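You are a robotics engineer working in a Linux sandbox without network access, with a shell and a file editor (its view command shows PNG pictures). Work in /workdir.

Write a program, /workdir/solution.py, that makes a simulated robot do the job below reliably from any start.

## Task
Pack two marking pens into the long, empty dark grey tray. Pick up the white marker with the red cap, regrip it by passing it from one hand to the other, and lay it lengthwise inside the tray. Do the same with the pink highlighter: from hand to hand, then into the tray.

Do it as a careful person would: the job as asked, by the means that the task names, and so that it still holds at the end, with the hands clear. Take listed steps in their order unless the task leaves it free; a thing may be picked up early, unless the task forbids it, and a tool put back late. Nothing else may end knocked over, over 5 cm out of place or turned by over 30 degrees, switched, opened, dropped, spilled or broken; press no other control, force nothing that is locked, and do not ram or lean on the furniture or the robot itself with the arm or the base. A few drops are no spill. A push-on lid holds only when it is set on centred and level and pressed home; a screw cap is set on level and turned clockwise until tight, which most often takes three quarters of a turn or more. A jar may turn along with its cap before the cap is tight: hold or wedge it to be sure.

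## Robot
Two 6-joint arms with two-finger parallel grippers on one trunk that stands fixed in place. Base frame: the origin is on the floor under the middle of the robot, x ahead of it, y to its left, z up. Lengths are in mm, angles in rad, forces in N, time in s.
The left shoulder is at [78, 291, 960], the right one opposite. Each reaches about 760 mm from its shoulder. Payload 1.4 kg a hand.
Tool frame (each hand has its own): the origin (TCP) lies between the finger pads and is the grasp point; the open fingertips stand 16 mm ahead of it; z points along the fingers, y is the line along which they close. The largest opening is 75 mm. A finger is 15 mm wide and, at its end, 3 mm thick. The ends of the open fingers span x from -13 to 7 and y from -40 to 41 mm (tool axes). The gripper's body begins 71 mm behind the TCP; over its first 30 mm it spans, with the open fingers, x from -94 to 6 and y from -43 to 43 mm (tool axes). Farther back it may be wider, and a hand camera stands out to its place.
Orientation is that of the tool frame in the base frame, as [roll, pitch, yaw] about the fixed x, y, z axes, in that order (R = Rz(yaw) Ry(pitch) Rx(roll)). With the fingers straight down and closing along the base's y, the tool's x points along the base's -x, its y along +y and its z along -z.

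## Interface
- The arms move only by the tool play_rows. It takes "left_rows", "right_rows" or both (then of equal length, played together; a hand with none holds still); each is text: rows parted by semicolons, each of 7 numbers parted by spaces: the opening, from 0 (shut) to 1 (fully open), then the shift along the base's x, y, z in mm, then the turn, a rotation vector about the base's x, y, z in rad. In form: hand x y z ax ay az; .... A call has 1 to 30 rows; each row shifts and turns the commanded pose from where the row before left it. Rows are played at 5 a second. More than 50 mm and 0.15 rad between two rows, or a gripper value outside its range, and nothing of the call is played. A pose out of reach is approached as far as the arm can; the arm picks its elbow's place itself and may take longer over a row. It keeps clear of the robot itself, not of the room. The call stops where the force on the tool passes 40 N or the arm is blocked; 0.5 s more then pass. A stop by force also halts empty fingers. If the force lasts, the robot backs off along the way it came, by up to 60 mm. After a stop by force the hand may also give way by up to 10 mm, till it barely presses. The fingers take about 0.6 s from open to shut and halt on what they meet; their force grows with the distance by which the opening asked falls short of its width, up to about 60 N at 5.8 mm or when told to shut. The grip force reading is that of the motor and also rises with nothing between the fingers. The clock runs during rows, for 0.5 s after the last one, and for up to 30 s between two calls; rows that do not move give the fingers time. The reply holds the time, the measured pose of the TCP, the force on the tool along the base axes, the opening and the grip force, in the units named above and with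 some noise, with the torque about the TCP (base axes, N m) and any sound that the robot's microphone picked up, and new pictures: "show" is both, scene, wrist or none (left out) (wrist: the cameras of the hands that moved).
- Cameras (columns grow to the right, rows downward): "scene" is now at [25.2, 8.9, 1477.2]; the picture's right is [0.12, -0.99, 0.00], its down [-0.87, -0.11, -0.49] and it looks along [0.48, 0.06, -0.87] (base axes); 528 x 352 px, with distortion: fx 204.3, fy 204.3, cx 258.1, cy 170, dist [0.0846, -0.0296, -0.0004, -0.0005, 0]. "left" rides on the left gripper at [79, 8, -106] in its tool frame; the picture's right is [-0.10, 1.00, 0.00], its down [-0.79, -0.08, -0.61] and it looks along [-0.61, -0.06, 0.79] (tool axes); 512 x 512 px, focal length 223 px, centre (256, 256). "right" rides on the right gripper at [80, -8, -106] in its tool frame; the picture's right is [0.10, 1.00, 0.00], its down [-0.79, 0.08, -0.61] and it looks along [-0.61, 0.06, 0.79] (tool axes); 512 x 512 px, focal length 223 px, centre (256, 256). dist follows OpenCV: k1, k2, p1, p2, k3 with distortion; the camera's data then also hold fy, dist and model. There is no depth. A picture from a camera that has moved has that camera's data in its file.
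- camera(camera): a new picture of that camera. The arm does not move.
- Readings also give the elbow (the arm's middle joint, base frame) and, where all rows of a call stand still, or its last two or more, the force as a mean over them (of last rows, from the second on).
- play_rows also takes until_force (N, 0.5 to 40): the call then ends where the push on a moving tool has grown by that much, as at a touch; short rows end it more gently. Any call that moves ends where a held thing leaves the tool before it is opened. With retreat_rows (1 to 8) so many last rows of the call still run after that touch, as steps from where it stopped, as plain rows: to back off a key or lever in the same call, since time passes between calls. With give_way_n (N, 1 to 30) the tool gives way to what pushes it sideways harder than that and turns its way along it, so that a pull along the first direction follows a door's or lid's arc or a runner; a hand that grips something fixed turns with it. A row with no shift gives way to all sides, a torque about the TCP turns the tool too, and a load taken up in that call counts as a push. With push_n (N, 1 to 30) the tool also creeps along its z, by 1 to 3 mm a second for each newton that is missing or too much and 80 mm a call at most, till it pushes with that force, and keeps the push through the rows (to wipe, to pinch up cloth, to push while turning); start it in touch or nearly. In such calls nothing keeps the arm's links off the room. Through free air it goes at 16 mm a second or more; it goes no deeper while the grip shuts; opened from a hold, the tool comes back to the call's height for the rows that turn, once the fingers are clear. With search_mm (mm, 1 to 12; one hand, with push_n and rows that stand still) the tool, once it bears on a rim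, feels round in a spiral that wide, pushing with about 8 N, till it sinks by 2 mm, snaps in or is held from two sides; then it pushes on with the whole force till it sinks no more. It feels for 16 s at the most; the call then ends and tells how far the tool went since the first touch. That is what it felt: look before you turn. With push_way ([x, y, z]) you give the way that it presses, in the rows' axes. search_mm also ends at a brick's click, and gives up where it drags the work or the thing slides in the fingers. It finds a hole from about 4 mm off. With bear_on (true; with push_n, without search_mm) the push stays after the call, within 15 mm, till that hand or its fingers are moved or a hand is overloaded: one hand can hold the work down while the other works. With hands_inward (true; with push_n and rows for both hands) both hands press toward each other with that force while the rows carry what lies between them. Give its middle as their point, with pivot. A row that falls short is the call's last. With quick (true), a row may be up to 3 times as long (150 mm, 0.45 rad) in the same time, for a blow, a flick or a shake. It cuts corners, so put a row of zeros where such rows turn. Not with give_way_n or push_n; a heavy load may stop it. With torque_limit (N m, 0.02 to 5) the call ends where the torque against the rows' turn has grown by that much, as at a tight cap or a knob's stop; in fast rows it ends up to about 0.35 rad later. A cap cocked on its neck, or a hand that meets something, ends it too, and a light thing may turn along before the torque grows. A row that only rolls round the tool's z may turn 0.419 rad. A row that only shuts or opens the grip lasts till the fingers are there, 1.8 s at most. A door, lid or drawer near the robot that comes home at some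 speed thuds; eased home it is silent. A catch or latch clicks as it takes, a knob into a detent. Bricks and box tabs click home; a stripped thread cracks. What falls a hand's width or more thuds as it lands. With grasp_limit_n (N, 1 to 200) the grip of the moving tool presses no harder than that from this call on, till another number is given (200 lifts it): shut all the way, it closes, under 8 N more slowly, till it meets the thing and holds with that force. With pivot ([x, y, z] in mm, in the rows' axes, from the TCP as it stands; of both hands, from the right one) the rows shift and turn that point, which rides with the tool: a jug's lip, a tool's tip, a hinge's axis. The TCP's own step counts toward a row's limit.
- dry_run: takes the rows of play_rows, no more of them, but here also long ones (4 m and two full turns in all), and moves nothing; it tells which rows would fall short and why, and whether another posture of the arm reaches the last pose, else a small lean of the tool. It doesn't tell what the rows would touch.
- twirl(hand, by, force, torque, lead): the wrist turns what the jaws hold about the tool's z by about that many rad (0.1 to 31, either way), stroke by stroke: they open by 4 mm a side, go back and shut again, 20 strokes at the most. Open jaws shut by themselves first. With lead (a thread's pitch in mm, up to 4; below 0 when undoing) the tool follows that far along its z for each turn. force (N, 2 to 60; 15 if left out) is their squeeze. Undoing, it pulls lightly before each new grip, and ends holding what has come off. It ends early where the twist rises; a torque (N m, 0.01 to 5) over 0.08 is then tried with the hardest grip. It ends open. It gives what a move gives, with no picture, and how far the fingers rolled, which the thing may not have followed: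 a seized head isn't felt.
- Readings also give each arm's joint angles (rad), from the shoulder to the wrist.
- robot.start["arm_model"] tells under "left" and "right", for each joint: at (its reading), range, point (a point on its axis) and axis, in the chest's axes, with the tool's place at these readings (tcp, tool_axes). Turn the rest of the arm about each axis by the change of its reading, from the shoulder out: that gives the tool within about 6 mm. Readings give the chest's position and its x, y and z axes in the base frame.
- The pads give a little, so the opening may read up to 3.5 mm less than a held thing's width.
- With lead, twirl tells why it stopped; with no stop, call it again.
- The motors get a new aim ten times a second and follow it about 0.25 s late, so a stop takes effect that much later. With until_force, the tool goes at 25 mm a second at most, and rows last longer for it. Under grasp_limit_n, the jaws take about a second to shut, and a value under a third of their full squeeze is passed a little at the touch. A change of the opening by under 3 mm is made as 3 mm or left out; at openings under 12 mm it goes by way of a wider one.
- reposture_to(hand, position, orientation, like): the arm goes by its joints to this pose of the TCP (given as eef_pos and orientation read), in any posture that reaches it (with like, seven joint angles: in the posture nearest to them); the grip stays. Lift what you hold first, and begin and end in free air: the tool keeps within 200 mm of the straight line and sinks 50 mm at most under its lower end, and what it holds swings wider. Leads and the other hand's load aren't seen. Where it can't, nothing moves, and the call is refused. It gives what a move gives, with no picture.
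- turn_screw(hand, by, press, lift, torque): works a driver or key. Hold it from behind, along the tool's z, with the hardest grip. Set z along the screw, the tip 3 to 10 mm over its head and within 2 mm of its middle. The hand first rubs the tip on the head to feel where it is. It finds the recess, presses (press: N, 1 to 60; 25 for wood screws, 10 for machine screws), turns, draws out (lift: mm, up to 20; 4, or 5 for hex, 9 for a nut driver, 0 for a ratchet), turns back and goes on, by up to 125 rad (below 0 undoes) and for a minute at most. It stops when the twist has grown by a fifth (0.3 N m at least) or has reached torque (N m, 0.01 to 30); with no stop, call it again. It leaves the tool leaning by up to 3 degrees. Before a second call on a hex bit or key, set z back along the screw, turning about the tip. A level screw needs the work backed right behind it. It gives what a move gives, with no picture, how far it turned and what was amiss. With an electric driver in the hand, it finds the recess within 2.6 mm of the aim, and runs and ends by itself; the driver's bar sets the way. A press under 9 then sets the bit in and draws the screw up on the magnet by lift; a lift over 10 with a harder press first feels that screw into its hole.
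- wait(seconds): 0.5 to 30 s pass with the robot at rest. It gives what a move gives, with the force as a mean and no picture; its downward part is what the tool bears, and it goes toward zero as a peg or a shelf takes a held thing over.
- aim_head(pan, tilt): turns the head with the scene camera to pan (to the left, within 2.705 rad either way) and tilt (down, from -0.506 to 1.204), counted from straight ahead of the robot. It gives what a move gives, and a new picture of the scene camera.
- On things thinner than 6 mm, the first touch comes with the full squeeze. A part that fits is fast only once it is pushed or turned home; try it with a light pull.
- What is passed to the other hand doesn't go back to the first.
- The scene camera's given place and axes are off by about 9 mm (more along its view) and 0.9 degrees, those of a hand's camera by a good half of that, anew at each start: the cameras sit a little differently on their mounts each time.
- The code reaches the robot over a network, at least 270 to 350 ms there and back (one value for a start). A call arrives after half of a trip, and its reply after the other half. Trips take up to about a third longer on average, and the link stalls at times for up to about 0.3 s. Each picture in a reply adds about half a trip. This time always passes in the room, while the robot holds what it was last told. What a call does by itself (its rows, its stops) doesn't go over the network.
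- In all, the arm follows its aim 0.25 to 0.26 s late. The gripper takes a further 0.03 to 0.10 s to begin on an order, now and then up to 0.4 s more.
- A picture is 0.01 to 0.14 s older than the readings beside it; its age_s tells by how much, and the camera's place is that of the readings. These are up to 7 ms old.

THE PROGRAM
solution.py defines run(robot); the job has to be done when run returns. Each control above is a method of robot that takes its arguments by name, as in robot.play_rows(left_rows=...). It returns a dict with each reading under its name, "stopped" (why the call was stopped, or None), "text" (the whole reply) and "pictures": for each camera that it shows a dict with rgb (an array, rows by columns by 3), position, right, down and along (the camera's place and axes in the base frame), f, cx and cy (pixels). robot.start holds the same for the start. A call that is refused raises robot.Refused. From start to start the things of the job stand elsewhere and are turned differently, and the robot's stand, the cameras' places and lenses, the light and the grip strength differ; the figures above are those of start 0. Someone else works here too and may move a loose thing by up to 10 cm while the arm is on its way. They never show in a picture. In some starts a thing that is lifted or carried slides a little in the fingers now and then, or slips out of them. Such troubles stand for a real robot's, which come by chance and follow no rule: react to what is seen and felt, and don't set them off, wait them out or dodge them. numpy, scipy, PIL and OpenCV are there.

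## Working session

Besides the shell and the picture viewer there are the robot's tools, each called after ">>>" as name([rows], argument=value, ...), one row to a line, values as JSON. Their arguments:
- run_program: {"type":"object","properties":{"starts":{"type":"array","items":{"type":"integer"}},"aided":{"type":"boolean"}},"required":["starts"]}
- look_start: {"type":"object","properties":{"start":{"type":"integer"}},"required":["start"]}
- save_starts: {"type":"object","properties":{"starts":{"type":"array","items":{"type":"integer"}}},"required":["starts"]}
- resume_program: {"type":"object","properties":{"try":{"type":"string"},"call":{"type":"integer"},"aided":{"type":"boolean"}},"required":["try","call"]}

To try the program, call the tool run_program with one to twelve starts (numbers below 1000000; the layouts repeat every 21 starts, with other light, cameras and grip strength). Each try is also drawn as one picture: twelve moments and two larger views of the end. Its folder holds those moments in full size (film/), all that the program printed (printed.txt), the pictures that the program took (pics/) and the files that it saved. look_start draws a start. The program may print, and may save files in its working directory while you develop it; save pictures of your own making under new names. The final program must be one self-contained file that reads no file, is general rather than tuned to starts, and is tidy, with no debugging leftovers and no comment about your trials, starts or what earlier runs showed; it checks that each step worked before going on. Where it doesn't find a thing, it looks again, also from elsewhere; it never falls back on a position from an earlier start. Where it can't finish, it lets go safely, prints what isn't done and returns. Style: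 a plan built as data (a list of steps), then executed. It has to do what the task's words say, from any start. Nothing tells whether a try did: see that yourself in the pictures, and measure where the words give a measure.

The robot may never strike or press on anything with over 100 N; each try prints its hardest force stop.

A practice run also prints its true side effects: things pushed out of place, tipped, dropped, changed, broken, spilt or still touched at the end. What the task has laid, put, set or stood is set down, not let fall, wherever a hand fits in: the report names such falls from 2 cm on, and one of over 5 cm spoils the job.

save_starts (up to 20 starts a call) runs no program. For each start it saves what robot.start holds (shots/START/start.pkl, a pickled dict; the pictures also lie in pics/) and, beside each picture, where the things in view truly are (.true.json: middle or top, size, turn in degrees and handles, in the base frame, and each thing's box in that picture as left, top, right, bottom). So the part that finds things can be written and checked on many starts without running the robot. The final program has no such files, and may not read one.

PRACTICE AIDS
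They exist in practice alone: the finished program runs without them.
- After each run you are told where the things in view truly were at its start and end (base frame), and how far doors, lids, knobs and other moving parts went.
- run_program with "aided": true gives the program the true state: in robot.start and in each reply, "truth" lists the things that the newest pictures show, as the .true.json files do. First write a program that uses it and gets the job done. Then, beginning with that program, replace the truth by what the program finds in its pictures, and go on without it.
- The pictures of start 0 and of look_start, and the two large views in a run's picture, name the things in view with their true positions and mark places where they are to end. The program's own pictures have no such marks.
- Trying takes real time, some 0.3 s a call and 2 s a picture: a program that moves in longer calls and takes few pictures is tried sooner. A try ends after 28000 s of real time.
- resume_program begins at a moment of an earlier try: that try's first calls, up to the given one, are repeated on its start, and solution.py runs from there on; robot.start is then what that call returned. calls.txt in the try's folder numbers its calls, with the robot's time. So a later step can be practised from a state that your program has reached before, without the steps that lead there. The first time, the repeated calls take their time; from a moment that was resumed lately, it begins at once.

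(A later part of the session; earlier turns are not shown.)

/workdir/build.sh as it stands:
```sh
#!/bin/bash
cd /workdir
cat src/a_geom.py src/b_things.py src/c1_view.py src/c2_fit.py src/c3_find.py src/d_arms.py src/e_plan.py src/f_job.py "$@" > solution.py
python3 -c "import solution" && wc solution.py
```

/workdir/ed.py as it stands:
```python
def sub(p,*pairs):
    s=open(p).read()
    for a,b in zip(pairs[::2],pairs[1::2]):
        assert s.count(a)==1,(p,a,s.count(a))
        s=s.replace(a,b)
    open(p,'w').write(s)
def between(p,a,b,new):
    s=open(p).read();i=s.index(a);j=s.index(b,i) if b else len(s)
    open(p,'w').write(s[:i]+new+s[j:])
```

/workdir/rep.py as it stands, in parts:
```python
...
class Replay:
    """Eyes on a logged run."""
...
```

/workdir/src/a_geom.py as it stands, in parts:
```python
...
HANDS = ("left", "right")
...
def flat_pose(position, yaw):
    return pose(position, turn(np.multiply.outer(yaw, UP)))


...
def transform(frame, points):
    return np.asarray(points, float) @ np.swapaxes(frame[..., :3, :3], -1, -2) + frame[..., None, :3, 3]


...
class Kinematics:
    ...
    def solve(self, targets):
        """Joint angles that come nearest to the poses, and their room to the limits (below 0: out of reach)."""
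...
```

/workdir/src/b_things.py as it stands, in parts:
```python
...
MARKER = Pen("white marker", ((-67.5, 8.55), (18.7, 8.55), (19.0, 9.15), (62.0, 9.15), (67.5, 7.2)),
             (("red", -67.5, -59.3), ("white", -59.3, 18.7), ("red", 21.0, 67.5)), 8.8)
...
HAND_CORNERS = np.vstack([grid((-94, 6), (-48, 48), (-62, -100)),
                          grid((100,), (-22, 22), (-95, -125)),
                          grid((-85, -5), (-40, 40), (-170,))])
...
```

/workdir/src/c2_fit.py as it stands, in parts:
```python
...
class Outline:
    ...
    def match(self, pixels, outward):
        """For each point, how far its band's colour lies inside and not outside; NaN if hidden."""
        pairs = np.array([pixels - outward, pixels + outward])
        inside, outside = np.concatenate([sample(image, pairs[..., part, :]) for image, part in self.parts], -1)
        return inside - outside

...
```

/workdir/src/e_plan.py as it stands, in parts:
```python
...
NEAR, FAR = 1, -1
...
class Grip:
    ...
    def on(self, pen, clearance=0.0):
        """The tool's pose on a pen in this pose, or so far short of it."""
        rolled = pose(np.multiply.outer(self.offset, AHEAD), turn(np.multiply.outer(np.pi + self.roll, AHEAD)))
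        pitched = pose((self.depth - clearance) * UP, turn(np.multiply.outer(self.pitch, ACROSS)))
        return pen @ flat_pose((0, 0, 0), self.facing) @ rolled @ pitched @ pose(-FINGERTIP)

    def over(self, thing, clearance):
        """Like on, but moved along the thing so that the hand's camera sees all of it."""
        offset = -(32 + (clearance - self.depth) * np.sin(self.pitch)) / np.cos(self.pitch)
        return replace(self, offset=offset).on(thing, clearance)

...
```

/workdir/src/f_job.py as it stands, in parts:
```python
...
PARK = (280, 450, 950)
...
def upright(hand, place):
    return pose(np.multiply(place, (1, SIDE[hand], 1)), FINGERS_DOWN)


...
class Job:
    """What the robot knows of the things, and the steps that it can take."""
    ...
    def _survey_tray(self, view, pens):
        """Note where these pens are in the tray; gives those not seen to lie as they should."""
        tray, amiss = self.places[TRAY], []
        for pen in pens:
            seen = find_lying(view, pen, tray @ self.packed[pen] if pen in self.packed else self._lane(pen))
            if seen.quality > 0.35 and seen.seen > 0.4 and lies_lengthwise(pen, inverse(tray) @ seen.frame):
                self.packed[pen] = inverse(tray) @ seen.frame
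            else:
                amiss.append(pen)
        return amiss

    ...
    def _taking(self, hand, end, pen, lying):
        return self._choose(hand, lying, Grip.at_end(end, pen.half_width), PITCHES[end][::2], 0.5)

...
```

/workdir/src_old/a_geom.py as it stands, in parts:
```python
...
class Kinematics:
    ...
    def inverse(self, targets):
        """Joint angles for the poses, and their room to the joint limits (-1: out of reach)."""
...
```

```bash
cd /workdir && cat > w22.py <<'EOF'
from rep import *
from multiprocessing import Pool
R=Replay('018_start2000')
def one(a):
    x,y,yaw,fd=a
    job=Job(R);job.free_depth=fd
    for h in HANDS:
        job.arms.readings[h+'_eef_pos']=upright(h,PARK)[:3,3];job.arms.readings[h+'_orientation']=[np.pi,0,np.pi]
    F=flat_pose((x,y,758.8),np.radians(yaw));out=[]
    for h in HANDS:
        for end in(NEAR,FAR):
            c,g=job._taking(h,end,MARKER,F);room=job.arms.model[h].solve([g.on(F),g.over(F,90)])[1].min()
            out.append((c,np.degrees(g.roll),np.degrees(g.pitch),room,transform(g.on(F),HAND_CORNERS)[:,0].max()-fd))
    return out
if __name__=='__main__':
    xs=(400,450,550,600,630,660);ys=(-500,-400,-250,-100,0);yaws=(0,30,60,90,120,150)
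    A=[(x,y,w,max(660,x+30)) for x in xs for y in ys for w in yaws]
    with Pool(2) as P: o=np.array(P.map(one,A)).reshape(len(xs),len(ys),len(yaws),4,5)
    for i,x in enumerate(xs):
        for j,y in enumerate(ys):
            s=''
            for k in range(len(yaws)):
                b=o[i,j,k][o[i,j,k,:,0].argmin()];s+=' %4.1f r%+3.0f p%+3.0f%s'%(b[0],b[1],b[2],'!' if b[3]<0 else ' ')
            s+=' || left:'+''.join(' %4.1f%s'%(o[i,j,k,:2,0].min(),'!' if o[i,j,k,o[i,j,k,:2,0].argmin(),3]<0 else ' ') for k in range(len(yaws))) if y>-300 else ''
            print(x,'%4d'%y,s)
EOF
export OMP_NUM_THREADS=1 OPENBLAS_NUM_THREADS=1; time python3 w22.py
```

```text
400 -500   0.0 r +0 p -5   0.0 r +0 p -5   0.2 r +0 p -5   0.4 r +0 p -5   0.2 r +0 p -5   0.0 r +0 p -5 
400 -400   0.0 r +0 p -5   0.0 r +0 p -5   0.2 r +0 p -5   0.4 r +0 p -5   0.2 r +0 p -5   0.0 r +0 p -5 
400 -250   0.0 r +0 p -5   0.0 r +0 p -5   0.2 r +0 p -5   0.4 r +0 p -5   0.2 r +0 p -5   0.0 r +0 p -5  || left:  3.3  16.1   4.6   3.7  56.5!  3.7 
400 -100   0.0 r +0 p -5   0.0 r +0 p -5   0.2 r +0 p -5   0.4 r +0 p -5   0.2 r +0 p -5   0.0 r +0 p -5  || left:  0.1   0.2   0.3   0.4   0.2   0.1 
400    0   0.0 r +0 p -5   0.0 r +0 p -5   0.2 r +0 p -5   0.4 r +0 p -5   0.2 r +0 p -5   0.0 r +0 p -5  || left:  0.0   0.0   0.2   0.4   0.2   0.1 
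450 -500   0.0 r +0 p -5   0.0 r +0 p -5   0.2 r +0 p -5   0.4 r +0 p -5   0.2 r +0 p -5   0.0 r +0 p -5 
450 -400   0.0 r +0 p -5   0.0 r +0 p -5   0.2 r +0 p -5   0.4 r +0 p -5   0.2 r +0 p -5   0.0 r +0 p -5 
450 -250   0.0 r +0 p -5   0.0 r +0 p -5   0.2 r +0 p -5   0.4 r +0 p -5   0.2 r +0 p -5   0.0 r +0 p -5  || left:  9.0  36.9  16.8   9.8  94.4! 35.8 
450 -100   0.0 r +0 p -5   0.0 r +0 p -5   0.2 r +0 p -5   0.4 r +0 p -5   0.2 r +0 p -5   0.0 r +0 p -5  || left:  0.3   0.6   0.7   0.7   0.3   0.2 
450    0   0.0 r +0 p-15   0.1 r +0 p-15   0.2 r +0 p -5   0.4 r +0 p-15   0.2 r +0 p -5   0.1 r +0 p-15  || left:  0.0   0.1   0.2   0.4   0.2   0.1 
550 -500   0.0 r +0 p-20   0.2 r +0 p-25   0.4 r +5 p-20   0.5 r +0 p +5   0.2 r +0 p-20   0.1 r +0 p-20 
550 -400   0.0 r +0 p-15   0.1 r +0 p-20   0.2 r +0 p-15   0.4 r +0 p +0   0.2 r +0 p-15   0.1 r +0 p-20 
550 -250   0.0 r +0 p-15   0.1 r +0 p-20   0.2 r +0 p-15   0.4 r +0 p -5   0.2 r +0 p-15   0.1 r +0 p-20  || left: 90.5! 136.8! 116.8! 93.5! 220.3! 171.8!
550 -100   0.0 r +0 p-20   0.1 r +0 p-20   0.2 r +0 p-20   0.5 r +0 p +5   0.4 r -5 p-20   0.2 r +0 p-25  || left:  1.6   3.5   7.5   2.1   3.5  31.5!
550    0   0.3 r -5 p-25   0.4 r +0 p-30   0.5 r +5 p-25   0.9 r +5 p-30   0.5 r -5 p-25   0.4 r +0 p-30  || left:  0.3   0.7   1.5   0.9   0.5   0.4 
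600 -500   0.3 r +0 p-30   0.9 r+10 p-30   1.5 r+15 p-20   0.9 r+10 p +0   0.9 r-10 p-25   0.9 r-10 p-30 
600 -400   0.3 r +0 p-30   0.9 r+10 p-30   0.9 r+10 p-25   0.9 r+10 p -5   0.9 r-10 p-25   0.9 r-10 p-30 
600 -250   0.3 r +0 p-30   0.9 r+10 p-30   0.9 r+10 p-25   0.9 r+10 p -5   0.9 r-10 p-25   0.9 r-10 p-30  || left: 171.3! 222.1! 226.8! 172.3! 323.8! 331.4!
600 -100   0.3 r +0 p-30   0.9 r+10 p-30   0.9 r+10 p-25   0.9 r-10 p +0   1.5 r-15 p-20   0.9 r-10 p-30  || left:  7.9  16.1  36.7   8.3  36.4  95.3!
600    0   0.9 r-10 p-30   1.7 r+15 p-30   1.1 r+10 p-30   2.0 r+15 p-30   1.1 r-10 p-30   1.7 r-15 p-30  || left:  0.9   1.7   7.0   2.0   1.1  28.6!
630 -500   4.2 r +5 p-30   3.9 r+15 p-30   3.9 r+20 p-30   4.6 r+20 p +0   3.4 r-15 p-30   3.9 r-15 p-30 
630 -400   4.1 r +0 p-30   3.9 r+15 p-30   3.4 r+15 p-30   4.2 r+15 p +0   3.4 r-15 p-30   3.9 r-15 p-30 
630 -250   4.1 r +0 p-30   3.9 r+15 p-30   3.4 r+15 p-30   4.2 r-15 p +0   3.4 r-15 p-30   3.9 r-15 p-30  || left: 251.8! 297.0! 328.7! 247.3! 404.1! 468.5!
630 -100   4.2 r -5 p-30   3.9 r+15 p-30   3.4 r+15 p-30   4.6 r-20 p +0   3.9 r-20 p-30   3.9 r-15 p-30  || left: 39.5  36.0  84.1! 35.1  61.4! 167.7!
630    0   7.1 r-20 p-30   4.1 r+20 p-30   3.9 r+20 p-30   5.9 r+20 p-30   3.9 r-20 p-30   4.1 r-20 p-30  || left:  7.1   4.1  16.3   5.9   3.9  55.7!
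660 -500   7.2 r+20 p-30   3.9 r+15 p-30   7.4 r+25 p-30   6.4 r-20 p-30   3.4 r-15 p-30  10.4 r-25 p-30 
660 -400   4.6 r+10 p-30   3.9 r+15 p-30   3.4 r+15 p-30   4.6 r+20 p +0   3.4 r-15 p-30   3.9 r-15 p-30 
660 -250   4.2 r -5 p-30   3.9 r+15 p-30   3.4 r+15 p-30   4.6 r-20 p +0   3.4 r-15 p-30   3.9 r-15 p-30  || left: 352.6! 395.8! 445.1! 342.6! 499.8! 610.2!
660 -100   7.2 r-20 p-30  10.4 r+25 p-30   3.4 r+15 p-30   6.4 r+20 p-30   7.4 r-25 p-30   3.9 r-15 p-30  || left: 75.1! 76.2! 127.3! 71.2! 94.3! 246.1!
660    0  21.2 r-30 p-30   8.5 r+25 p-30   8.9 r+25 p-30  16.6 r+30 p-25   9.0 r-25 p-30   8.4 r-25 p-30  || left: 21.3   8.5  36.1  16.6   9.0  95.5!
real	0m25.841s
user	0m49.321s
sys	0m0.143s
```

>>> run_program(starts=[31337,48211,52760,77777,90210,123456,234567,345678,456789,567890,678901,789012])

```text
start 31337: the program ran to its end; ended at 205 s after 76 calls; force stops 0; side effects: none; picture: runs/019_start31337/film.png
truly, at the start (base frame, mm): marker pen middle [598.0, -241.0, 759.0], turned -87.0 degrees; craft stick tray middle [474.0, -13.0, 759.0], turned 11.0 degrees; highlighter middle [585.0, 195.0, 758.0], turned -5.0 degrees
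truly, at the end (base frame, mm): marker pen middle [469.0, 2.0, 762.0], turned 8.0 degrees; craft stick tray middle [473.0, -9.0, 759.0], turned 11.0 degrees; highlighter middle [478.0, -31.0, 762.0], turned 11.0 degrees; adapter cord middle [655.0, 534.0, 752.0]
truly, parts that move: top drawer unit drawer slides from 0 (shut) to 455 (open) mm: 0 at the start, 0 to 0 on the way, 0 at the end; test button slides from 0 (shut) to 2 (open) mm: -0 at the start, -0 to -0 on the way, -0 at the end
Both pens were passed from hand to hand and lie lengthwise in the tray.

start 48211: the program ran to its end; ended at 205 s after 76 calls; force stops 0; side effects: none; picture: runs/019_start48211/film.png
truly, at the start (base frame, mm): marker pen middle [576.0, -203.0, 759.0], turned 134.0 degrees; craft stick tray middle [514.0, -34.0, 759.0], turned 82.0 degrees; highlighter middle [581.0, 191.0, 758.0], turned -157.0 degrees
truly, at the end (base frame, mm): marker pen middle [487.0, -30.0, 763.0], turned 81.0 degrees; craft stick tray middle [511.0, -31.0, 759.0], turned 81.0 degrees; highlighter middle [530.0, -39.0, 762.0], turned -99.0 degrees; adapter cord middle [655.0, 534.0, 752.0]
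truly, parts that move: test button slides from 0 (shut) to 2 (open) mm: -0 at the start, -0 to -0 on the way, -0 at the end; top drawer unit drawer slides from 0 (shut) to 455 (open) mm: 0 at the start, 0 to 0 on the way, 0 at the end
Both pens were passed from hand to hand and lie lengthwise in the tray.

start 52760: the program ran to its end; ended at 202 s after 76 calls; force stops 0; side effects: none; picture: runs/019_start52760/film.png
truly, at the start (base frame, mm): marker pen middle [519.0, -321.0, 759.0], turned -60.0 degrees; craft stick tray middle [478.0, -4.0, 759.0], turned -115.0 degrees; highlighter middle [477.0, 162.0, 758.0], turned 11.0 degrees
truly, at the end (base frame, mm): marker pen middle [449.0, 6.0, 762.0], turned 66.0 degrees; craft stick tray middle [473.0, 0.0, 759.0], turned -115.0 degrees; highlighter middle [490.0, -10.0, 762.0], turned 64.0 degrees; adapter cord middle [605.0, 534.0, 752.0]; sponge middle [675.0, -395.0, 766.0]; 9 volt adapter middle [672.0, 345.0, 776.0], turned -90.0 degrees
truly, parts that move: test button slides from 0 (shut) to 2 (open) mm: -0 at the start, -0 to -0 on the way, -0 at the end; kitchen scale tare button slides from 0 (shut) to 2 (open) mm: -0 at the start, -0 to -0 on the way, -0 at the end; top drawer unit drawer slides from 0 (shut) to 455 (open) mm: 0 at the start, 0 to 0 on the way, 0 at the end
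Both pens were passed from hand to hand and lie lengthwise in the tray.

start 77777: the program ran to its end; ended at 213 s after 78 calls; force stops 0; side effects: none; picture: runs/019_start77777/film.png
truly, at the start (base frame, mm): marker pen middle [614.0, -196.0, 759.0], turned -71.0 degrees; craft stick tray middle [508.0, 1.0, 759.0], turned 79.0 degrees; highlighter middle [432.0, 261.0, 758.0], turned -15.0 degrees
truly, at the end (base frame, mm): marker pen middle [475.0, 6.0, 762.0], turned 78.0 degrees; craft stick tray middle [505.0, 3.0, 759.0], turned 78.0 degrees; highlighter middle [521.0, -2.0, 762.0], turned 79.0 degrees; adapter cord middle [655.0, 534.0, 752.0]
truly, parts that move: test button slides from 0 (shut) to 2 (open) mm: -0 at the start, -0 to -0 on the way, -0 at the end; top drawer unit drawer slides from 0 (shut) to 455 (open) mm: 0 at the start, 0 to 0 on the way, 0 at the end
Both pens were passed from hand to hand and lie lengthwise in the tray.

start 90210: the program ran to its end; ended at 198 s after 75 calls; force stops 0; side effects: none; picture: runs/019_start90210/film.png
truly, at the start (base frame, mm): marker pen middle [565.0, -249.0, 759.0], turned -113.0 degrees; craft stick tray middle [581.0, -50.0, 759.0], turned 172.0 degrees; highlighter middle [495.0, 76.0, 758.0], turned -42.0 degrees
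truly, at the end (base frame, mm): marker pen middle [581.0, -86.0, 762.0], turned 170.0 degrees; craft stick tray middle [588.0, -51.0, 759.0], turned 172.0 degrees; highlighter middle [591.0, -35.0, 762.0], turned -9.0 degrees
truly, parts that move: top drawer unit drawer slides from 0 (shut) to 455 (open) mm: 0 at the start, 0 to 0 on the way, 0 at the end; test button slides from 0 (shut) to 2 (open) mm: -0 at the start, -0 to -0 on the way, -0 at the end
Both pens were passed from hand to hand and lie lengthwise in the tray.

start 123456: the program ran to its end; ended at 208 s after 75 calls; force stops 0; side effects: none; picture: runs/019_start123456/film.png
truly, at the start (base frame, mm): marker pen middle [564.0, -260.0, 759.0], turned -99.0 degrees; craft stick tray middle [511.0, -51.0, 759.0], turned 85.0 degrees; highlighter middle [479.0, 226.0, 758.0], turned -11.0 degrees
truly, at the end (base frame, mm): marker pen middle [481.0, -45.0, 763.0], turned -99.0 degrees; craft stick tray middle [507.0, -54.0, 759.0], turned 84.0 degrees; highlighter middle [523.0, -54.0, 762.0], turned 85.0 degrees; adapter cord middle [605.0, 534.0, 752.0]; sponge middle [675.0, -395.0, 766.0]; 9 volt adapter middle [672.0, 345.0, 776.0], turned -90.0 degrees
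truly, parts that move: kitchen scale tare button slides from 0 (shut) to 2 (open) mm: -0 at the start, -0 to -0 on the way, -0 at the end; test button slides from 0 (shut) to 2 (open) mm: -0 at the start, -0 to -0 on the way, -0 at the end; tester needle turns from 0 (shut) to 84 (open) degrees: 0 at the start, 0 to 0 on the way, 0 at the end
Both pens were passed from hand to hand and lie lengthwise in the tray.

start 234567: the program ran to its end; ended at 216 s after 81 calls; force stops 0; side effects: none; picture: runs/019_start234567/film.png
truly, at the start (base frame, mm): marker pen middle [564.0, -260.0, 759.0], turned -99.0 degrees; craft stick tray middle [511.0, -51.0, 759.0], turned 85.0 degrees; highlighter middle [479.0, 226.0, 758.0], turned -11.0 degrees; battery tester middle [675.0, -35.0, 767.0], turned -90.0 degrees; target box middle [733.0, 180.0, 851.0], turned -90.0 degrees
truly, at the end (base frame, mm): marker pen middle [491.0, -50.0, 764.0], turned -95.0 degrees; craft stick tray middle [509.0, -50.0, 759.0], turned 85.0 degrees; highlighter middle [531.0, -51.0, 762.0], turned 86.0 degrees; adapter cord middle [605.0, 534.0, 752.0]; sponge middle [675.0, -395.0, 766.0]; 9 volt adapter middle [672.0, 345.0, 776.0], turned -90.0 degrees
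truly, parts that move: test button slides from 0 (shut) to 2 (open) mm: -0 at the start, -0 to -0 on the way, -0 at the end; kitchen scale tare button slides from 0 (shut) to 2 (open) mm: -0 at the start, -0 to -0 on the way, -0 at the end; top drawer unit drawer slides from 0 (shut) to 455 (open) mm: 0 at the start, 0 to 0 on the way, 0 at the end; tester needle turns from 0 (shut) to 84 (open) degrees: 0 at the start, 0 to 0 on the way, 0 at the end
Both pens were passed from hand to hand and lie lengthwise in the tray.

start 345678: the program ran to its end; ended at 221 s after 81 calls; force stops 0; side effects: none; picture: runs/019_start345678/film.png
truly, at the start (base frame, mm): marker pen middle [564.0, -260.0, 759.0], turned -99.0 degrees; craft stick tray middle [511.0, -51.0, 759.0], turned 85.0 degrees; highlighter middle [479.0, 226.0, 758.0], turned -11.0 degrees; kitchen scale tare button middle [624.0, -612.0, 769.0], slid to -0.0 (shut 0.0, open 2.0); sponge middle [675.0, -395.0, 766.0]
truly, at the end (base frame, mm): marker pen middle [492.0, -47.0, 763.0], turned 85.0 degrees; craft stick tray middle [507.0, -51.0, 759.0], turned 85.0 degrees; highlighter middle [531.0, -51.0, 762.0], turned 86.0 degrees; adapter cord middle [605.0, 534.0, 752.0]; sponge middle [675.0, -395.0, 766.0]; 9 volt adapter middle [672.0, 345.0, 776.0], turned -90.0 degrees
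truly, parts that move: kitchen scale tare button slides from 0 (shut) to 2 (open) mm: -0 at the start, -0 to -0 on the way, -0 at the end; test button slides from 0 (shut) to 2 (open) mm: -0 at the start, -0 to -0 on the way, -0 at the end; top drawer unit drawer slides from 0 (shut) to 455 (open) mm: 0 at the start, 0 to 0 on the way, 0 at the end; tester needle turns from 0 (shut) to 84 (open) degrees: 0 at the start, 0 to 0 on the way, 0 at the end
Both pens were passed from hand to hand and lie lengthwise in the tray.

start 456789: the program ran to its end; ended at 212 s after 75 calls; force stops 0; side effects: none; picture: runs/019_start456789/film.png
truly, at the start (base frame, mm): marker pen middle [564.0, -260.0, 759.0], turned -99.0 degrees; craft stick tray middle [511.0, -51.0, 759.0], turned 85.0 degrees; highlighter middle [479.0, 226.0, 758.0], turned -11.0 degrees; kitchen scale tare button middle [624.0, -612.0, 769.0], slid to -0.0 (shut 0.0, open 2.0)
truly, at the end (base frame, mm): marker pen middle [485.0, -49.0, 763.0], turned -98.0 degrees; craft stick tray middle [513.0, -51.0, 759.0], turned 84.0 degrees; highlighter middle [531.0, -53.0, 762.0], turned 84.0 degrees; adapter cord middle [605.0, 534.0, 752.0]; sponge middle [675.0, -395.0, 766.0]; 9 volt adapter middle [672.0, 345.0, 776.0], turned -90.0 degrees
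truly, parts that move: kitchen scale tare button slides from 0 (shut) to 2 (open) mm: -0 at the start, -0 to -0 on the way, -0 at the end; test button slides from 0 (shut) to 2 (open) mm: -0 at the start, -0 to -0 on the way, -0 at the end; tester needle turns from 0 (shut) to 84 (open) degrees: 0 at the start, 0 to 0 on the way, 0 at the end
Both pens were passed from hand to hand and lie lengthwise in the tray.

start 567890: the program ran to its end; ended at 205 s after 79 calls; force stops 0; side effects: none; picture: runs/019_start567890/film.png
truly, at the start (base frame, mm): marker pen middle [519.0, -321.0, 759.0], turned -60.0 degrees; craft stick tray middle [478.0, -4.0, 759.0], turned -115.0 degrees; highlighter middle [477.0, 162.0, 758.0], turned 11.0 degrees; kitchen scale tare button middle [624.0, -612.0, 769.0], slid to -0.0 (shut 0.0, open 2.0)
truly, at the end (base frame, mm): marker pen middle [451.0, 12.0, 762.0], turned 66.0 degrees; craft stick tray middle [477.0, 1.0, 759.0], turned -115.0 degrees; highlighter middle [493.0, -12.0, 762.0], turned 64.0 degrees; adapter cord middle [605.0, 534.0, 752.0]; sponge middle [675.0, -395.0, 766.0]; 9 volt adapter middle [672.0, 345.0, 776.0], turned -90.0 degrees
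truly, parts that move: kitchen scale tare button slides from 0 (shut) to 2 (open) mm: -0 at the start, -0 to -0 on the way, -0 at the end; test button slides from 0 (shut) to 2 (open) mm: -0 at the start, -0 to -0 on the way, -0 at the end; top drawer unit drawer slides from 0 (shut) to 455 (open) mm: 0 at the start, 0 to 0 on the way, 0 at the end
Both pens were passed from hand to hand and lie lengthwise in the tray.

start 678901: the program ran to its end; ended at 217 s after 81 calls; force stops 0; side effects: none; picture: runs/019_start678901/film.png
truly, at the start (base frame, mm): marker pen middle [485.0, -226.0, 759.0], turned 41.0 degrees; craft stick tray middle [466.0, -54.0, 759.0], turned 92.0 degrees; highlighter middle [466.0, 133.0, 758.0], turned 160.0 degrees
truly, at the end (base frame, mm): marker pen middle [447.0, -56.0, 762.0], turned -90.0 degrees; craft stick tray middle [466.0, -53.0, 759.0], turned 93.0 degrees; highlighter middle [478.0, -55.0, 762.0], turned 92.0 degrees; adapter cord middle [605.0, 484.0, 752.0]; sponge middle [675.0, -445.0, 766.0]
truly, parts that move: test button slides from 0 (shut) to 2 (open) mm: -0 at the start, -0 to -0 on the way, -0 at the end; top drawer unit drawer slides from 0 (shut) to 455 (open) mm: 0 at the start, 0 to 0 on the way, 0 at the end; tester needle turns from 0 (shut) to 84 (open) degrees: 0 at the start, 0 to 0 on the way, 0 at the end
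Both pens were passed from hand to hand and lie lengthwise in the tray.

start 789012: the program ran to its end; ended at 221 s after 81 calls; force stops 0; side effects: none; picture: runs/019_start789012/film.png
truly, at the start (base frame, mm): marker pen middle [588.0, -122.0, 759.0], turned 42.0 degrees; craft stick tray middle [553.0, 31.0, 759.0], turned -31.0 degrees; highlighter middle [600.0, 225.0, 758.0], turned 20.0 degrees; 9 volt adapter middle [722.0, 295.0, 776.0], turned -90.0 degrees
truly, at the end (base frame, mm): marker pen middle [542.0, 3.0, 763.0], turned -30.0 degrees; craft stick tray middle [556.0, 25.0, 759.0], turned -32.0 degrees; highlighter middle [564.0, 45.0, 762.0], turned 148.0 degrees; adapter cord middle [655.0, 484.0, 752.0]
truly, parts that move: test button slides from 0 (shut) to 2 (open) mm: -0 at the start, -0 to -0 on the way, -0 at the end; top drawer unit drawer slides from 0 (shut) to 455 (open) mm: 0 at the start, 0 to 0 on the way, 0 at the end
Both pens were passed from hand to hand and lie lengthwise in the tray.
```

```bash
cd /workdir && cat > w23.py <<'EOF'
import re,glob,sys,numpy as np,collections
Q=collections.defaultdict(list);F=collections.defaultdict(list);mv=[]
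for f in sorted(sum((glob.glob(f'/workdir/runs/{p}*/trace.txt') for p in sys.argv[1:]),[])):
    run=f.split('/')[-2]
    for l in open(f):
        m=re.match(r'(\d+) [\d.]+ (\S+) .* F \[(.*?)\]',l)
        if m: i=m[1];tag=m[2].split('/')[0]+('/c' if 'close_in' in m[2] else '');k=0;F[tag].append((round(float(np.linalg.norm(eval(m[3]))),1),run,i));continue
        m=re.search(r' (fit|find) (\w+) .* d \[(.*?)\] q (\S+) seen (\S+)',l)
        if m:
            if k==0 or m[2]=='tray' or tag=='inspect': Q[tag,m[1],m[2]].append((float(m[4]),run,i))
            d=np.linalg.norm(np.array(m[3].split(),float)[:2])
            if d>55 and float(m[4])>.42: mv.append((run,i,m[2],round(d)))
            k+=1
        m=re.search(r'places (\D+) ([\d.]+) ',l)
        if m: Q['head',m[1]].append((float(m[2]),run,i))
for k,v in sorted(Q.items()): v.sort();print(k,len(v),'med',v[len(v)//2][0],*['%.2f %s:%s'%x for x in v[:3]])
for k,v in sorted(F.items()): print(k,max(v))
print(mv)
EOF
python3 w23.py 016 017 018 019
```

```text
('grasp', 'fit', 'pink') 53 med 0.77 0.57 017_start1003:67 0.59 016_start117:51 0.59 017_start1003:50
('grasp', 'fit', 'white') 51 med 0.88 0.63 016_start115:16 0.64 018_start2026:15 0.69 016_start116:16
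('grasp/c', 'find', 'pink') 117 med 0.82 0.61 017_start1002:44 0.61 017_start1002:46 0.66 019_start90210:44
('grasp/c', 'find', 'tray') 9 med 0.67 0.16 017_start1004:60 0.51 019_start90210:46 0.56 017_start1002:46
('grasp/c', 'find', 'white') 113 med 0.92 0.68 016_start150:14 0.73 019_start345678:14 0.79 016_start116:14
('head', 'pink highlighter') 53 med 0.82 0.58 017_start1004:6 0.60 017_start1002:7 0.68 018_start2006:7
('head', 'tray') 48 med 0.8 0.55 016_start129:7 0.65 017_start1008:7 0.68 017_start1011:7
('head', 'white marker') 51 med 0.81 0.60 018_start2000:7 0.66 019_start123456:7 0.67 016_start119:6
('inspect', 'find', 'pink') 48 med 0.86 0.56 019_start31337:75 0.64 017_start1007:74 0.77 017_start1008:76
('inspect', 'find', 'tray') 96 med 0.81 0.60 016_start120:42 0.63 016_start113:42 0.65 016_start114:104
('inspect', 'find', 'white') 96 med 0.92 0.75 017_start1004:42 0.75 018_start2023:42 0.77 016_start120:74
('lay_in_tray/c', 'find', 'tray') 97 med 0.82 0.61 017_start1008:68 0.62 019_start123456:34 0.66 016_start129:34
('lay_in_tray/c', 'fit', 'pink') 99 med 0.75 0.40 017_start1010:70 0.43 017_start1010:72 0.47 017_start1007:66
('lay_in_tray/c', 'fit', 'tray') 102 med 0.75 0.58 017_start1005:36 0.58 018_start2004:68 0.60 016_start114:98
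('lay_in_tray/c', 'fit', 'white') 100 med 0.87 0.54 016_start120:34 0.54 017_start1011:36 0.57 016_start129:34
('lift', 'fit', 'pink') 52 med 0.8 0.17 017_start1003:53 0.58 016_start115:95 0.58 016_start150:55
('lift', 'fit', 'white') 48 med 0.87 0.57 018_start2026:18 0.64 016_start116:19 0.67 016_start115:49
('take_over', 'fit', 'pink') 49 med 0.8 0.41 016_start114:64 0.52 017_start1003:72 0.55 019_start48211:54
('take_over', 'fit', 'white') 48 med 0.79 0.53 017_start1003:20 0.53 019_start48211:21 0.54 016_start116:21
('take_over/c', 'fit', 'pink') 150 med 0.71 0.43 016_start115:106 0.44 016_start114:90 0.46 017_start1008:62
('take_over/c', 'fit', 'white') 148 med 0.74 0.34 017_start1002:28 0.34 019_start90210:28 0.35 017_start1011:28
calibrate (9.0, '016_start115', '2')
find (6.4, '017_start1003', '60')
free_first_hand (12.9, '019_start123456', '31')
grasp (11.9, '019_start52760', '16')
grasp/c (10.3, '017_start1007', '43')
inspect (15.2, '019_start48211', '41')
lay_in_tray (9.0, '018_start2001', '37')
lay_in_tray/c (16.4, '016_start120', '65')
lift (8.0, '016_start117', '53')
recover (7.1, '016_start115', '84')
release (10.3, '018_start2007', '75')
take_over (13.6, '019_start234567', '25')
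take_over/c (10.1, '018_start2026', '24')
withdraw (6.8, '017_start1010', '79')
[('016_start115', '27', 'white', 83), ('016_start118', '46', 'pink', 80), ('016_start129', '46', 'pink', 89), ('017_start1009', '45', 'pink', 74), ('017_start1010', '45', 'pink', 90), ('019_start234567', '14', 'white', 94), ('019_start234567', '52', 'white', 155), ('019_start345678', '14', 'white', 89), ('019_start567890', '45', 'pink', 82), ('019_start789012', '13', 'white', 80)]
```

```bash
cd /workdir && python3 - <<'EOF'
from ed import *
sub('src/f_job.py','''                self.packed[pen] = inverse(tray) @ seen.frame
''','''                self.places[pen], self.packed[pen] = seen.frame, inverse(tray) @ seen.frame
''')
EOF
./build.sh; grep -nE "open\(|pickle|truth|_LOG|import " solution.py; awk 'length>120' solution.py | wc -l; tail -35 solution.py; md5sum solution.py
```

```text
 1120  5936 52346 solution.py
7:from dataclasses import dataclass, replace
8:from itertools import product
10:import cv2
11:import numpy as np
12:from numpy.linalg import inv as inverse
13:from scipy.optimize import least_squares
14:from scipy.spatial.transform import Rotation
0


# ---------------------------------------------------------------- the plan

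PEN_STEPS = ("grasp", "lift", "take_over", "free_first_hand", "lay_in_tray", "release", "inspect")
PLAN = [
    *(("calibrate", hand) for hand in HANDS),
    *(("find", thing) for thing in (TRAY, MARKER, HIGHLIGHTER)),
    *((action, MARKER) for action in PEN_STEPS),
    *((action, HIGHLIGHTER) for action in PEN_STEPS),
    *(("withdraw", hand) for hand in HANDS),
]
ATTEMPTS = 18


def run(robot):
    """Work through the plan. A step that fails is tried again; a lost thing's steps are done anew."""
    job, to_do = Job(robot), list(PLAN)
    for attempt in range(ATTEMPTS):
        try:
            lost = job.recover() if attempt else ()
            to_do = [step for step in PLAN if step in to_do or step[1] in lost]
            while to_do:
                action, subject = to_do[0]
                getattr(job, action)(subject)
                to_do.pop(0)
            print("Both pens were passed from hand to hand and lie lengthwise in the tray.")
            return
        except (Setback, robot.Refused) as setback:
            print(f"Setback: {setback}")
    try:
        job.give_up()
    except (Setback, robot.Refused) as setback:
        print(f"Could not withdraw: {setback}")
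    print("Not done: " + "; ".join(f"{action.replace('_', ' ')} ({subject})" for action, subject in to_do))
6eb98e8f5284e26a222cd00aed71a68c  solution.py
```

>>> run_program(starts=[4200,4201,4202,4203,4204,4205,4206,4207,4208,4209,4210])

```text
start 4200: the program ran to its end; ended at 217 s after 81 calls; force stops 0; side effects: none; picture: runs/020_start4200/film.png
truly, at the start (base frame, mm): marker pen middle [588.0, -122.0, 759.0], turned 42.0 degrees; craft stick tray middle [553.0, 31.0, 759.0], turned -31.0 degrees; highlighter middle [600.0, 225.0, 758.0], turned 20.0 degrees; 9 volt adapter middle [722.0, 295.0, 776.0], turned -90.0 degrees
truly, at the end (base frame, mm): marker pen middle [536.0, 1.0, 763.0], turned -31.0 degrees; craft stick tray middle [558.0, 29.0, 759.0], turned -31.0 degrees; highlighter middle [566.0, 46.0, 762.0], turned 149.0 degrees; adapter cord middle [655.0, 484.0, 752.0]
truly, parts that move: test button slides from 0 (shut) to 2 (open) mm: -0 at the start, -0 to -0 on the way, -0 at the end; top drawer unit drawer slides from 0 (shut) to 455 (open) mm: 0 at the start, 0 to 0 on the way, 0 at the end
Both pens were passed from hand to hand and lie lengthwise in the tray.

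start 4201: the program ran to its end; ended at 200 s after 74 calls; force stops 0; side effects: none; picture: runs/020_start4201/film.png
truly, at the start (base frame, mm): marker pen middle [504.0, -264.0, 759.0], turned 61.0 degrees; craft stick tray middle [486.0, -15.0, 759.0], turned 4.0 degrees; highlighter middle [455.0, 134.0, 758.0], turned -117.0 degrees
truly, at the end (base frame, mm): marker pen middle [481.0, 6.0, 762.0], turned 3.0 degrees; craft stick tray middle [487.0, -8.0, 759.0], turned 4.0 degrees; highlighter middle [491.0, -32.0, 762.0], turned -175.0 degrees; adapter cord middle [655.0, 484.0, 752.0]
truly, parts that move: test button slides from 0 (shut) to 2 (open) mm: -0 at the start, -0 to -0 on the way, -0 at the end; top drawer unit drawer slides from 0 (shut) to 455 (open) mm: 0 at the start, 0 to 0 on the way, 0 at the end
Both pens were passed from hand to hand and lie lengthwise in the tray.

start 4202: the program ran to its end; ended at 204 s after 74 calls; force stops 0; side effects: none; picture: runs/020_start4202/film.png
truly, at the start (base frame, mm): marker pen middle [459.0, -160.0, 759.0], turned -94.0 degrees; craft stick tray middle [523.0, 26.0, 759.0], turned 90.0 degrees; highlighter middle [484.0, 275.0, 758.0], turned 101.0 degrees
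truly, at the end (base frame, mm): marker pen middle [501.0, 29.0, 763.0], turned -90.0 degrees; craft stick tray middle [527.0, 26.0, 759.0], turned 90.0 degrees; highlighter middle [547.0, 23.0, 762.0], turned -88.0 degrees; adapter cord middle [655.0, 534.0, 752.0]
truly, parts that move: test button slides from 0 (shut) to 2 (open) mm: -0 at the start, -0 to -0 on the way, -0 at the end; top drawer unit drawer slides from 0 (shut) to 455 (open) mm: 0 at the start, 0 to 0 on the way, 0 at the end; tester needle turns from 0 (shut) to 84 (open) degrees: 0 at the start, 0 to 0 on the way, 0 at the end
Both pens were passed from hand to hand and lie lengthwise in the tray.

start 4203: the program ran to its end; ended at 196 s after 75 calls; force stops 0; side effects: none; picture: runs/020_start4203/film.png
truly, at the start (base frame, mm): marker pen middle [450.0, -366.0, 759.0], turned 97.0 degrees; craft stick tray middle [450.0, -142.0, 759.0], turned 16.0 degrees; highlighter middle [541.0, 163.0, 758.0], turned -72.0 degrees; AA battery middle [660.0, -280.0, 761.0], turned 0.0 degrees; AA battery middle [660.0, -260.0, 761.0], turned 0.0 degrees; AA battery middle [660.0, -240.0, 761.0], turned 0.0 degrees; AA battery middle [660.0, -220.0, 761.0], turned 0.0 degrees; battery tray middle [660.0, -230.0, 760.0], turned -90.0 degrees; rechargeable AA battery middle [660.0, -200.0, 761.0], turned 0.0 degrees; rechargeable AA battery middle [660.0, -180.0, 761.0], turned 0.0 degrees; sponge middle [675.0, -445.0, 766.0]; pliers middle [707.0, -353.0, 758.0], turned 9.0 degrees; test button middle [666.0, -85.0, 771.0], slid to -0.0 (shut 0.0, open 2.0); battery tester middle [675.0, -85.0, 767.0], turned -90.0 degrees
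truly, at the end (base frame, mm): marker pen middle [445.0, -116.0, 764.0], turned -164.0 degrees; craft stick tray middle [447.0, -134.0, 759.0], turned 16.0 degrees; highlighter middle [455.0, -155.0, 762.0], turned 14.0 degrees; adapter cord middle [605.0, 484.0, 752.0]; sponge middle [675.0, -445.0, 766.0]; kitchen scale tare button middle [624.0, -662.0, 769.0], slid to -0.0 (shut 0.0, open 2.0)
truly, parts that move: test button slides from 0 (shut) to 2 (open) mm: -0 at the start, -0 to -0 on the way, -0 at the end; kitchen scale tare button slides from 0 (shut) to 2 (open) mm: -0 at the start, -0 to -0 on the way, -0 at the end; top drawer unit drawer slides from 0 (shut) to 455 (open) mm: 0 at the start, 0 to 0 on the way, 0 at the end
Both pens were passed from hand to hand and lie lengthwise in the tray.

start 4204: the program ran to its end; ended at 200 s after 74 calls; force stops 0; side effects: none; picture: runs/020_start4204/film.png
truly, at the start (base frame, mm): marker pen middle [444.0, -241.0, 759.0], turned -6.0 degrees; craft stick tray middle [501.0, 36.0, 759.0], turned -88.0 degrees; highlighter middle [464.0, 226.0, 758.0], turned 11.0 degrees
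truly, at the end (base frame, mm): marker pen middle [480.0, 38.0, 762.0], turned -90.0 degrees; craft stick tray middle [501.0, 36.0, 759.0], turned -91.0 degrees; highlighter middle [520.0, 38.0, 762.0], turned 92.0 degrees; adapter cord middle [655.0, 584.0, 752.0]
truly, parts that move: kitchen scale tare button slides from 0 (shut) to 2 (open) mm: -0 at the start, -0 to -0 on the way, -0 at the end; test button slides from 0 (shut) to 2 (open) mm: -0 at the start, -0 to -0 on the way, -0 at the end; top drawer unit drawer slides from 0 (shut) to 455 (open) mm: 0 at the start, 0 to 0 on the way, 0 at the end
Both pens were passed from hand to hand and lie lengthwise in the tray.

start 4205: the program ran to its end; ended at 209 s after 77 calls; force stops 0; side effects: none; picture: runs/020_start4205/film.png
truly, at the start (base frame, mm): marker pen middle [598.0, -241.0, 759.0], turned -87.0 degrees; craft stick tray middle [474.0, -13.0, 759.0], turned 11.0 degrees; highlighter middle [585.0, 195.0, 758.0], turned -5.0 degrees
truly, at the end (base frame, mm): marker pen middle [467.0, 9.0, 762.0], turned 8.0 degrees; craft stick tray middle [472.0, -4.0, 759.0], turned 11.0 degrees; highlighter middle [481.0, -28.0, 762.0], turned 10.0 degrees; adapter cord middle [655.0, 534.0, 752.0]
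truly, parts that move: test button slides from 0 (shut) to 2 (open) mm: -0 at the start, -0 to -0 on the way, -0 at the end; top drawer unit drawer slides from 0 (shut) to 455 (open) mm: 0 at the start, 0 to 0 on the way, 0 at the end
Both pens were passed from hand to hand and lie lengthwise in the tray.

start 4206: the program ran to its end; ended at 203 s after 75 calls; force stops 0; side effects: none; picture: runs/020_start4206/film.png
truly, at the start (base frame, mm): marker pen middle [487.0, -346.0, 759.0], turned 148.0 degrees; craft stick tray middle [483.0, -34.0, 759.0], turned -72.0 degrees; highlighter middle [466.0, 213.0, 758.0], turned -40.0 degrees; rechargeable AA battery middle [660.0, -180.0, 761.0], turned 0.0 degrees; test button middle [666.0, -85.0, 771.0], slid to -0.0 (shut 0.0, open 2.0); rechargeable AA battery middle [660.0, -200.0, 761.0], turned 0.0 degrees; AA battery middle [660.0, -220.0, 761.0], turned 0.0 degrees; AA battery middle [660.0, -240.0, 761.0], turned 0.0 degrees; battery tray middle [660.0, -230.0, 760.0], turned -90.0 degrees; battery tester middle [675.0, -85.0, 767.0], turned -90.0 degrees; AA battery middle [660.0, -260.0, 761.0], turned 0.0 degrees; AA battery middle [660.0, -280.0, 761.0], turned 0.0 degrees; 9 volt adapter middle [672.0, 295.0, 776.0], turned -90.0 degrees
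truly, at the end (base frame, mm): marker pen middle [444.0, -53.0, 762.0], turned 107.0 degrees; craft stick tray middle [476.0, -37.0, 759.0], turned -72.0 degrees; highlighter middle [493.0, -32.0, 762.0], turned -74.0 degrees; adapter cord middle [605.0, 484.0, 752.0]; sponge middle [675.0, -445.0, 766.0]
truly, parts that move: test button slides from 0 (shut) to 2 (open) mm: -0 at the start, -0 to -0 on the way, -0 at the end; top drawer unit drawer slides from 0 (shut) to 455 (open) mm: 0 at the start, 0 to 0 on the way, 0 at the end; kitchen scale tare button slides from 0 (shut) to 2 (open) mm: -0 at the start, -0 to -0 on the way, -0 at the end; tester needle turns from 0 (shut) to 84 (open) degrees: 0 at the start, 0 to 0 on the way, 0 at the end
Both pens were passed from hand to hand and lie lengthwise in the tray.

start 4207: the program ran to its end; ended at 202 s after 76 calls; force stops 0; side effects: none; picture: runs/020_start4207/film.png
truly, at the start (base frame, mm): marker pen middle [527.0, -291.0, 759.0], turned -79.0 degrees; craft stick tray middle [491.0, -31.0, 759.0], turned -87.0 degrees; highlighter middle [615.0, 116.0, 758.0], turned -100.0 degrees
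truly, at the end (base frame, mm): marker pen middle [473.0, -30.0, 762.0], turned -88.0 degrees; craft stick tray middle [499.0, -33.0, 759.0], turned -86.0 degrees; highlighter middle [513.0, -26.0, 762.0], turned -86.0 degrees
truly, parts that move: top drawer unit drawer slides from 0 (shut) to 455 (open) mm: 0 at the start, 0 to 0 on the way, 0 at the end; test button slides from 0 (shut) to 2 (open) mm: -0 at the start, -0 to -0 on the way, -0 at the end
Both pens were passed from hand to hand and lie lengthwise in the tray.

start 4208: the program ran to its end; ended at 197 s after 75 calls; force stops 0; side effects: none; picture: runs/020_start4208/film.png
truly, at the start (base frame, mm): marker pen middle [519.0, -321.0, 759.0], turned -60.0 degrees; craft stick tray middle [478.0, -4.0, 759.0], turned -115.0 degrees; highlighter middle [477.0, 162.0, 758.0], turned 11.0 degrees; rechargeable AA battery middle [660.0, -130.0, 761.0], turned 0.0 degrees; rechargeable AA battery middle [660.0, -150.0, 761.0], turned 0.0 degrees; AA battery middle [660.0, -170.0, 761.0], turned 0.0 degrees; test button middle [666.0, -35.0, 771.0], slid to -0.0 (shut 0.0, open 2.0); AA battery middle [660.0, -190.0, 761.0], turned 0.0 degrees; battery tray middle [660.0, -180.0, 760.0], turned -90.0 degrees; AA battery middle [660.0, -210.0, 761.0], turned 0.0 degrees; AA battery middle [660.0, -230.0, 761.0], turned 0.0 degrees; battery tester middle [675.0, -35.0, 767.0], turned -90.0 degrees
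truly, at the end (base frame, mm): marker pen middle [458.0, 6.0, 762.0], turned 68.0 degrees; craft stick tray middle [474.0, -2.0, 759.0], turned -116.0 degrees; highlighter middle [498.0, -11.0, 762.0], turned 65.0 degrees; adapter cord middle [605.0, 534.0, 752.0]; kitchen scale tare button middle [624.0, -612.0, 769.0], slid to -0.0 (shut 0.0, open 2.0); sponge middle [675.0, -395.0, 766.0]; 9 volt adapter middle [672.0, 345.0, 776.0], turned -90.0 degrees
truly, parts that move: test button slides from 0 (shut) to 2 (open) mm: -0 at the start, -0 to -0 on the way, -0 at the end; kitchen scale tare button slides from 0 (shut) to 2 (open) mm: -0 at the start, -0 to -0 on the way, -0 at the end; top drawer unit drawer slides from 0 (shut) to 455 (open) mm: 0 at the start, 0 to 0 on the way, 0 at the end
Both pens were passed from hand to hand and lie lengthwise in the tray.

start 4209: the program ran to its end; ended at 206 s after 79 calls; force stops 0; side effects: none; picture: runs/020_start4209/film.png
truly, at the start (base frame, mm): marker pen middle [525.0, -185.0, 759.0], turned -64.0 degrees; craft stick tray middle [545.0, 28.0, 759.0], turned 159.0 degrees; highlighter middle [587.0, 219.0, 758.0], turned -178.0 degrees
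truly, at the end (base frame, mm): marker pen middle [536.0, 2.0, 763.0], turned -22.0 degrees; craft stick tray middle [550.0, 31.0, 759.0], turned 158.0 degrees; highlighter middle [552.0, 48.0, 762.0], turned 158.0 degrees; adapter cord middle [655.0, 584.0, 752.0]; kitchen scale tare button middle [674.0, -562.0, 769.0], slid to -0.0 (shut 0.0, open 2.0)
truly, parts that move: kitchen scale tare button slides from 0 (shut) to 2 (open) mm: -0 at the start, -0 to -0 on the way, -0 at the end; test button slides from 0 (shut) to 2 (open) mm: -0 at the start, -0 to -0 on the way, -0 at the end; top drawer unit drawer slides from 0 (shut) to 455 (open) mm: 0 at the start, 0 to 0 on the way, 0 at the end
Both pens were passed from hand to hand and lie lengthwise in the tray.

start 4210: the program ran to its end; ended at 204 s after 75 calls; force stops 0; side effects: none; picture: runs/020_start4210/film.png
truly, at the start (base frame, mm): marker pen middle [428.0, -199.0, 759.0], turned -108.0 degrees; craft stick tray middle [527.0, -11.0, 759.0], turned 69.0 degrees; highlighter middle [511.0, 326.0, 758.0], turned 141.0 degrees; rechargeable AA battery middle [710.0, -100.0, 761.0], turned 0.0 degrees; AA battery middle [710.0, -120.0, 761.0], turned 0.0 degrees; rechargeable AA battery middle [710.0, -80.0, 761.0], turned 0.0 degrees; AA battery middle [710.0, -140.0, 761.0], turned 0.0 degrees; AA battery middle [710.0, -160.0, 761.0], turned 0.0 degrees; battery tray middle [710.0, -130.0, 760.0], turned -90.0 degrees; AA battery middle [710.0, -180.0, 761.0], turned 0.0 degrees
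truly, at the end (base frame, mm): marker pen middle [505.0, -1.0, 764.0], turned -111.0 degrees; craft stick tray middle [524.0, -9.0, 759.0], turned 69.0 degrees; highlighter middle [546.0, -22.0, 762.0], turned -110.0 degrees; adapter cord middle [655.0, 584.0, 752.0]
truly, parts that move: kitchen scale tare button slides from 0 (shut) to 2 (open) mm: -0 at the start, -0 to -0 on the way, -0 at the end; test button slides from 0 (shut) to 2 (open) mm: -0 at the start, -0 to -0 on the way, -0 at the end; top drawer unit drawer slides from 0 (shut) to 455 (open) mm: 0 at the start, 0 to 0 on the way, 0 at the end
Both pens were passed from hand to hand and lie lengthwise in the tray.
```

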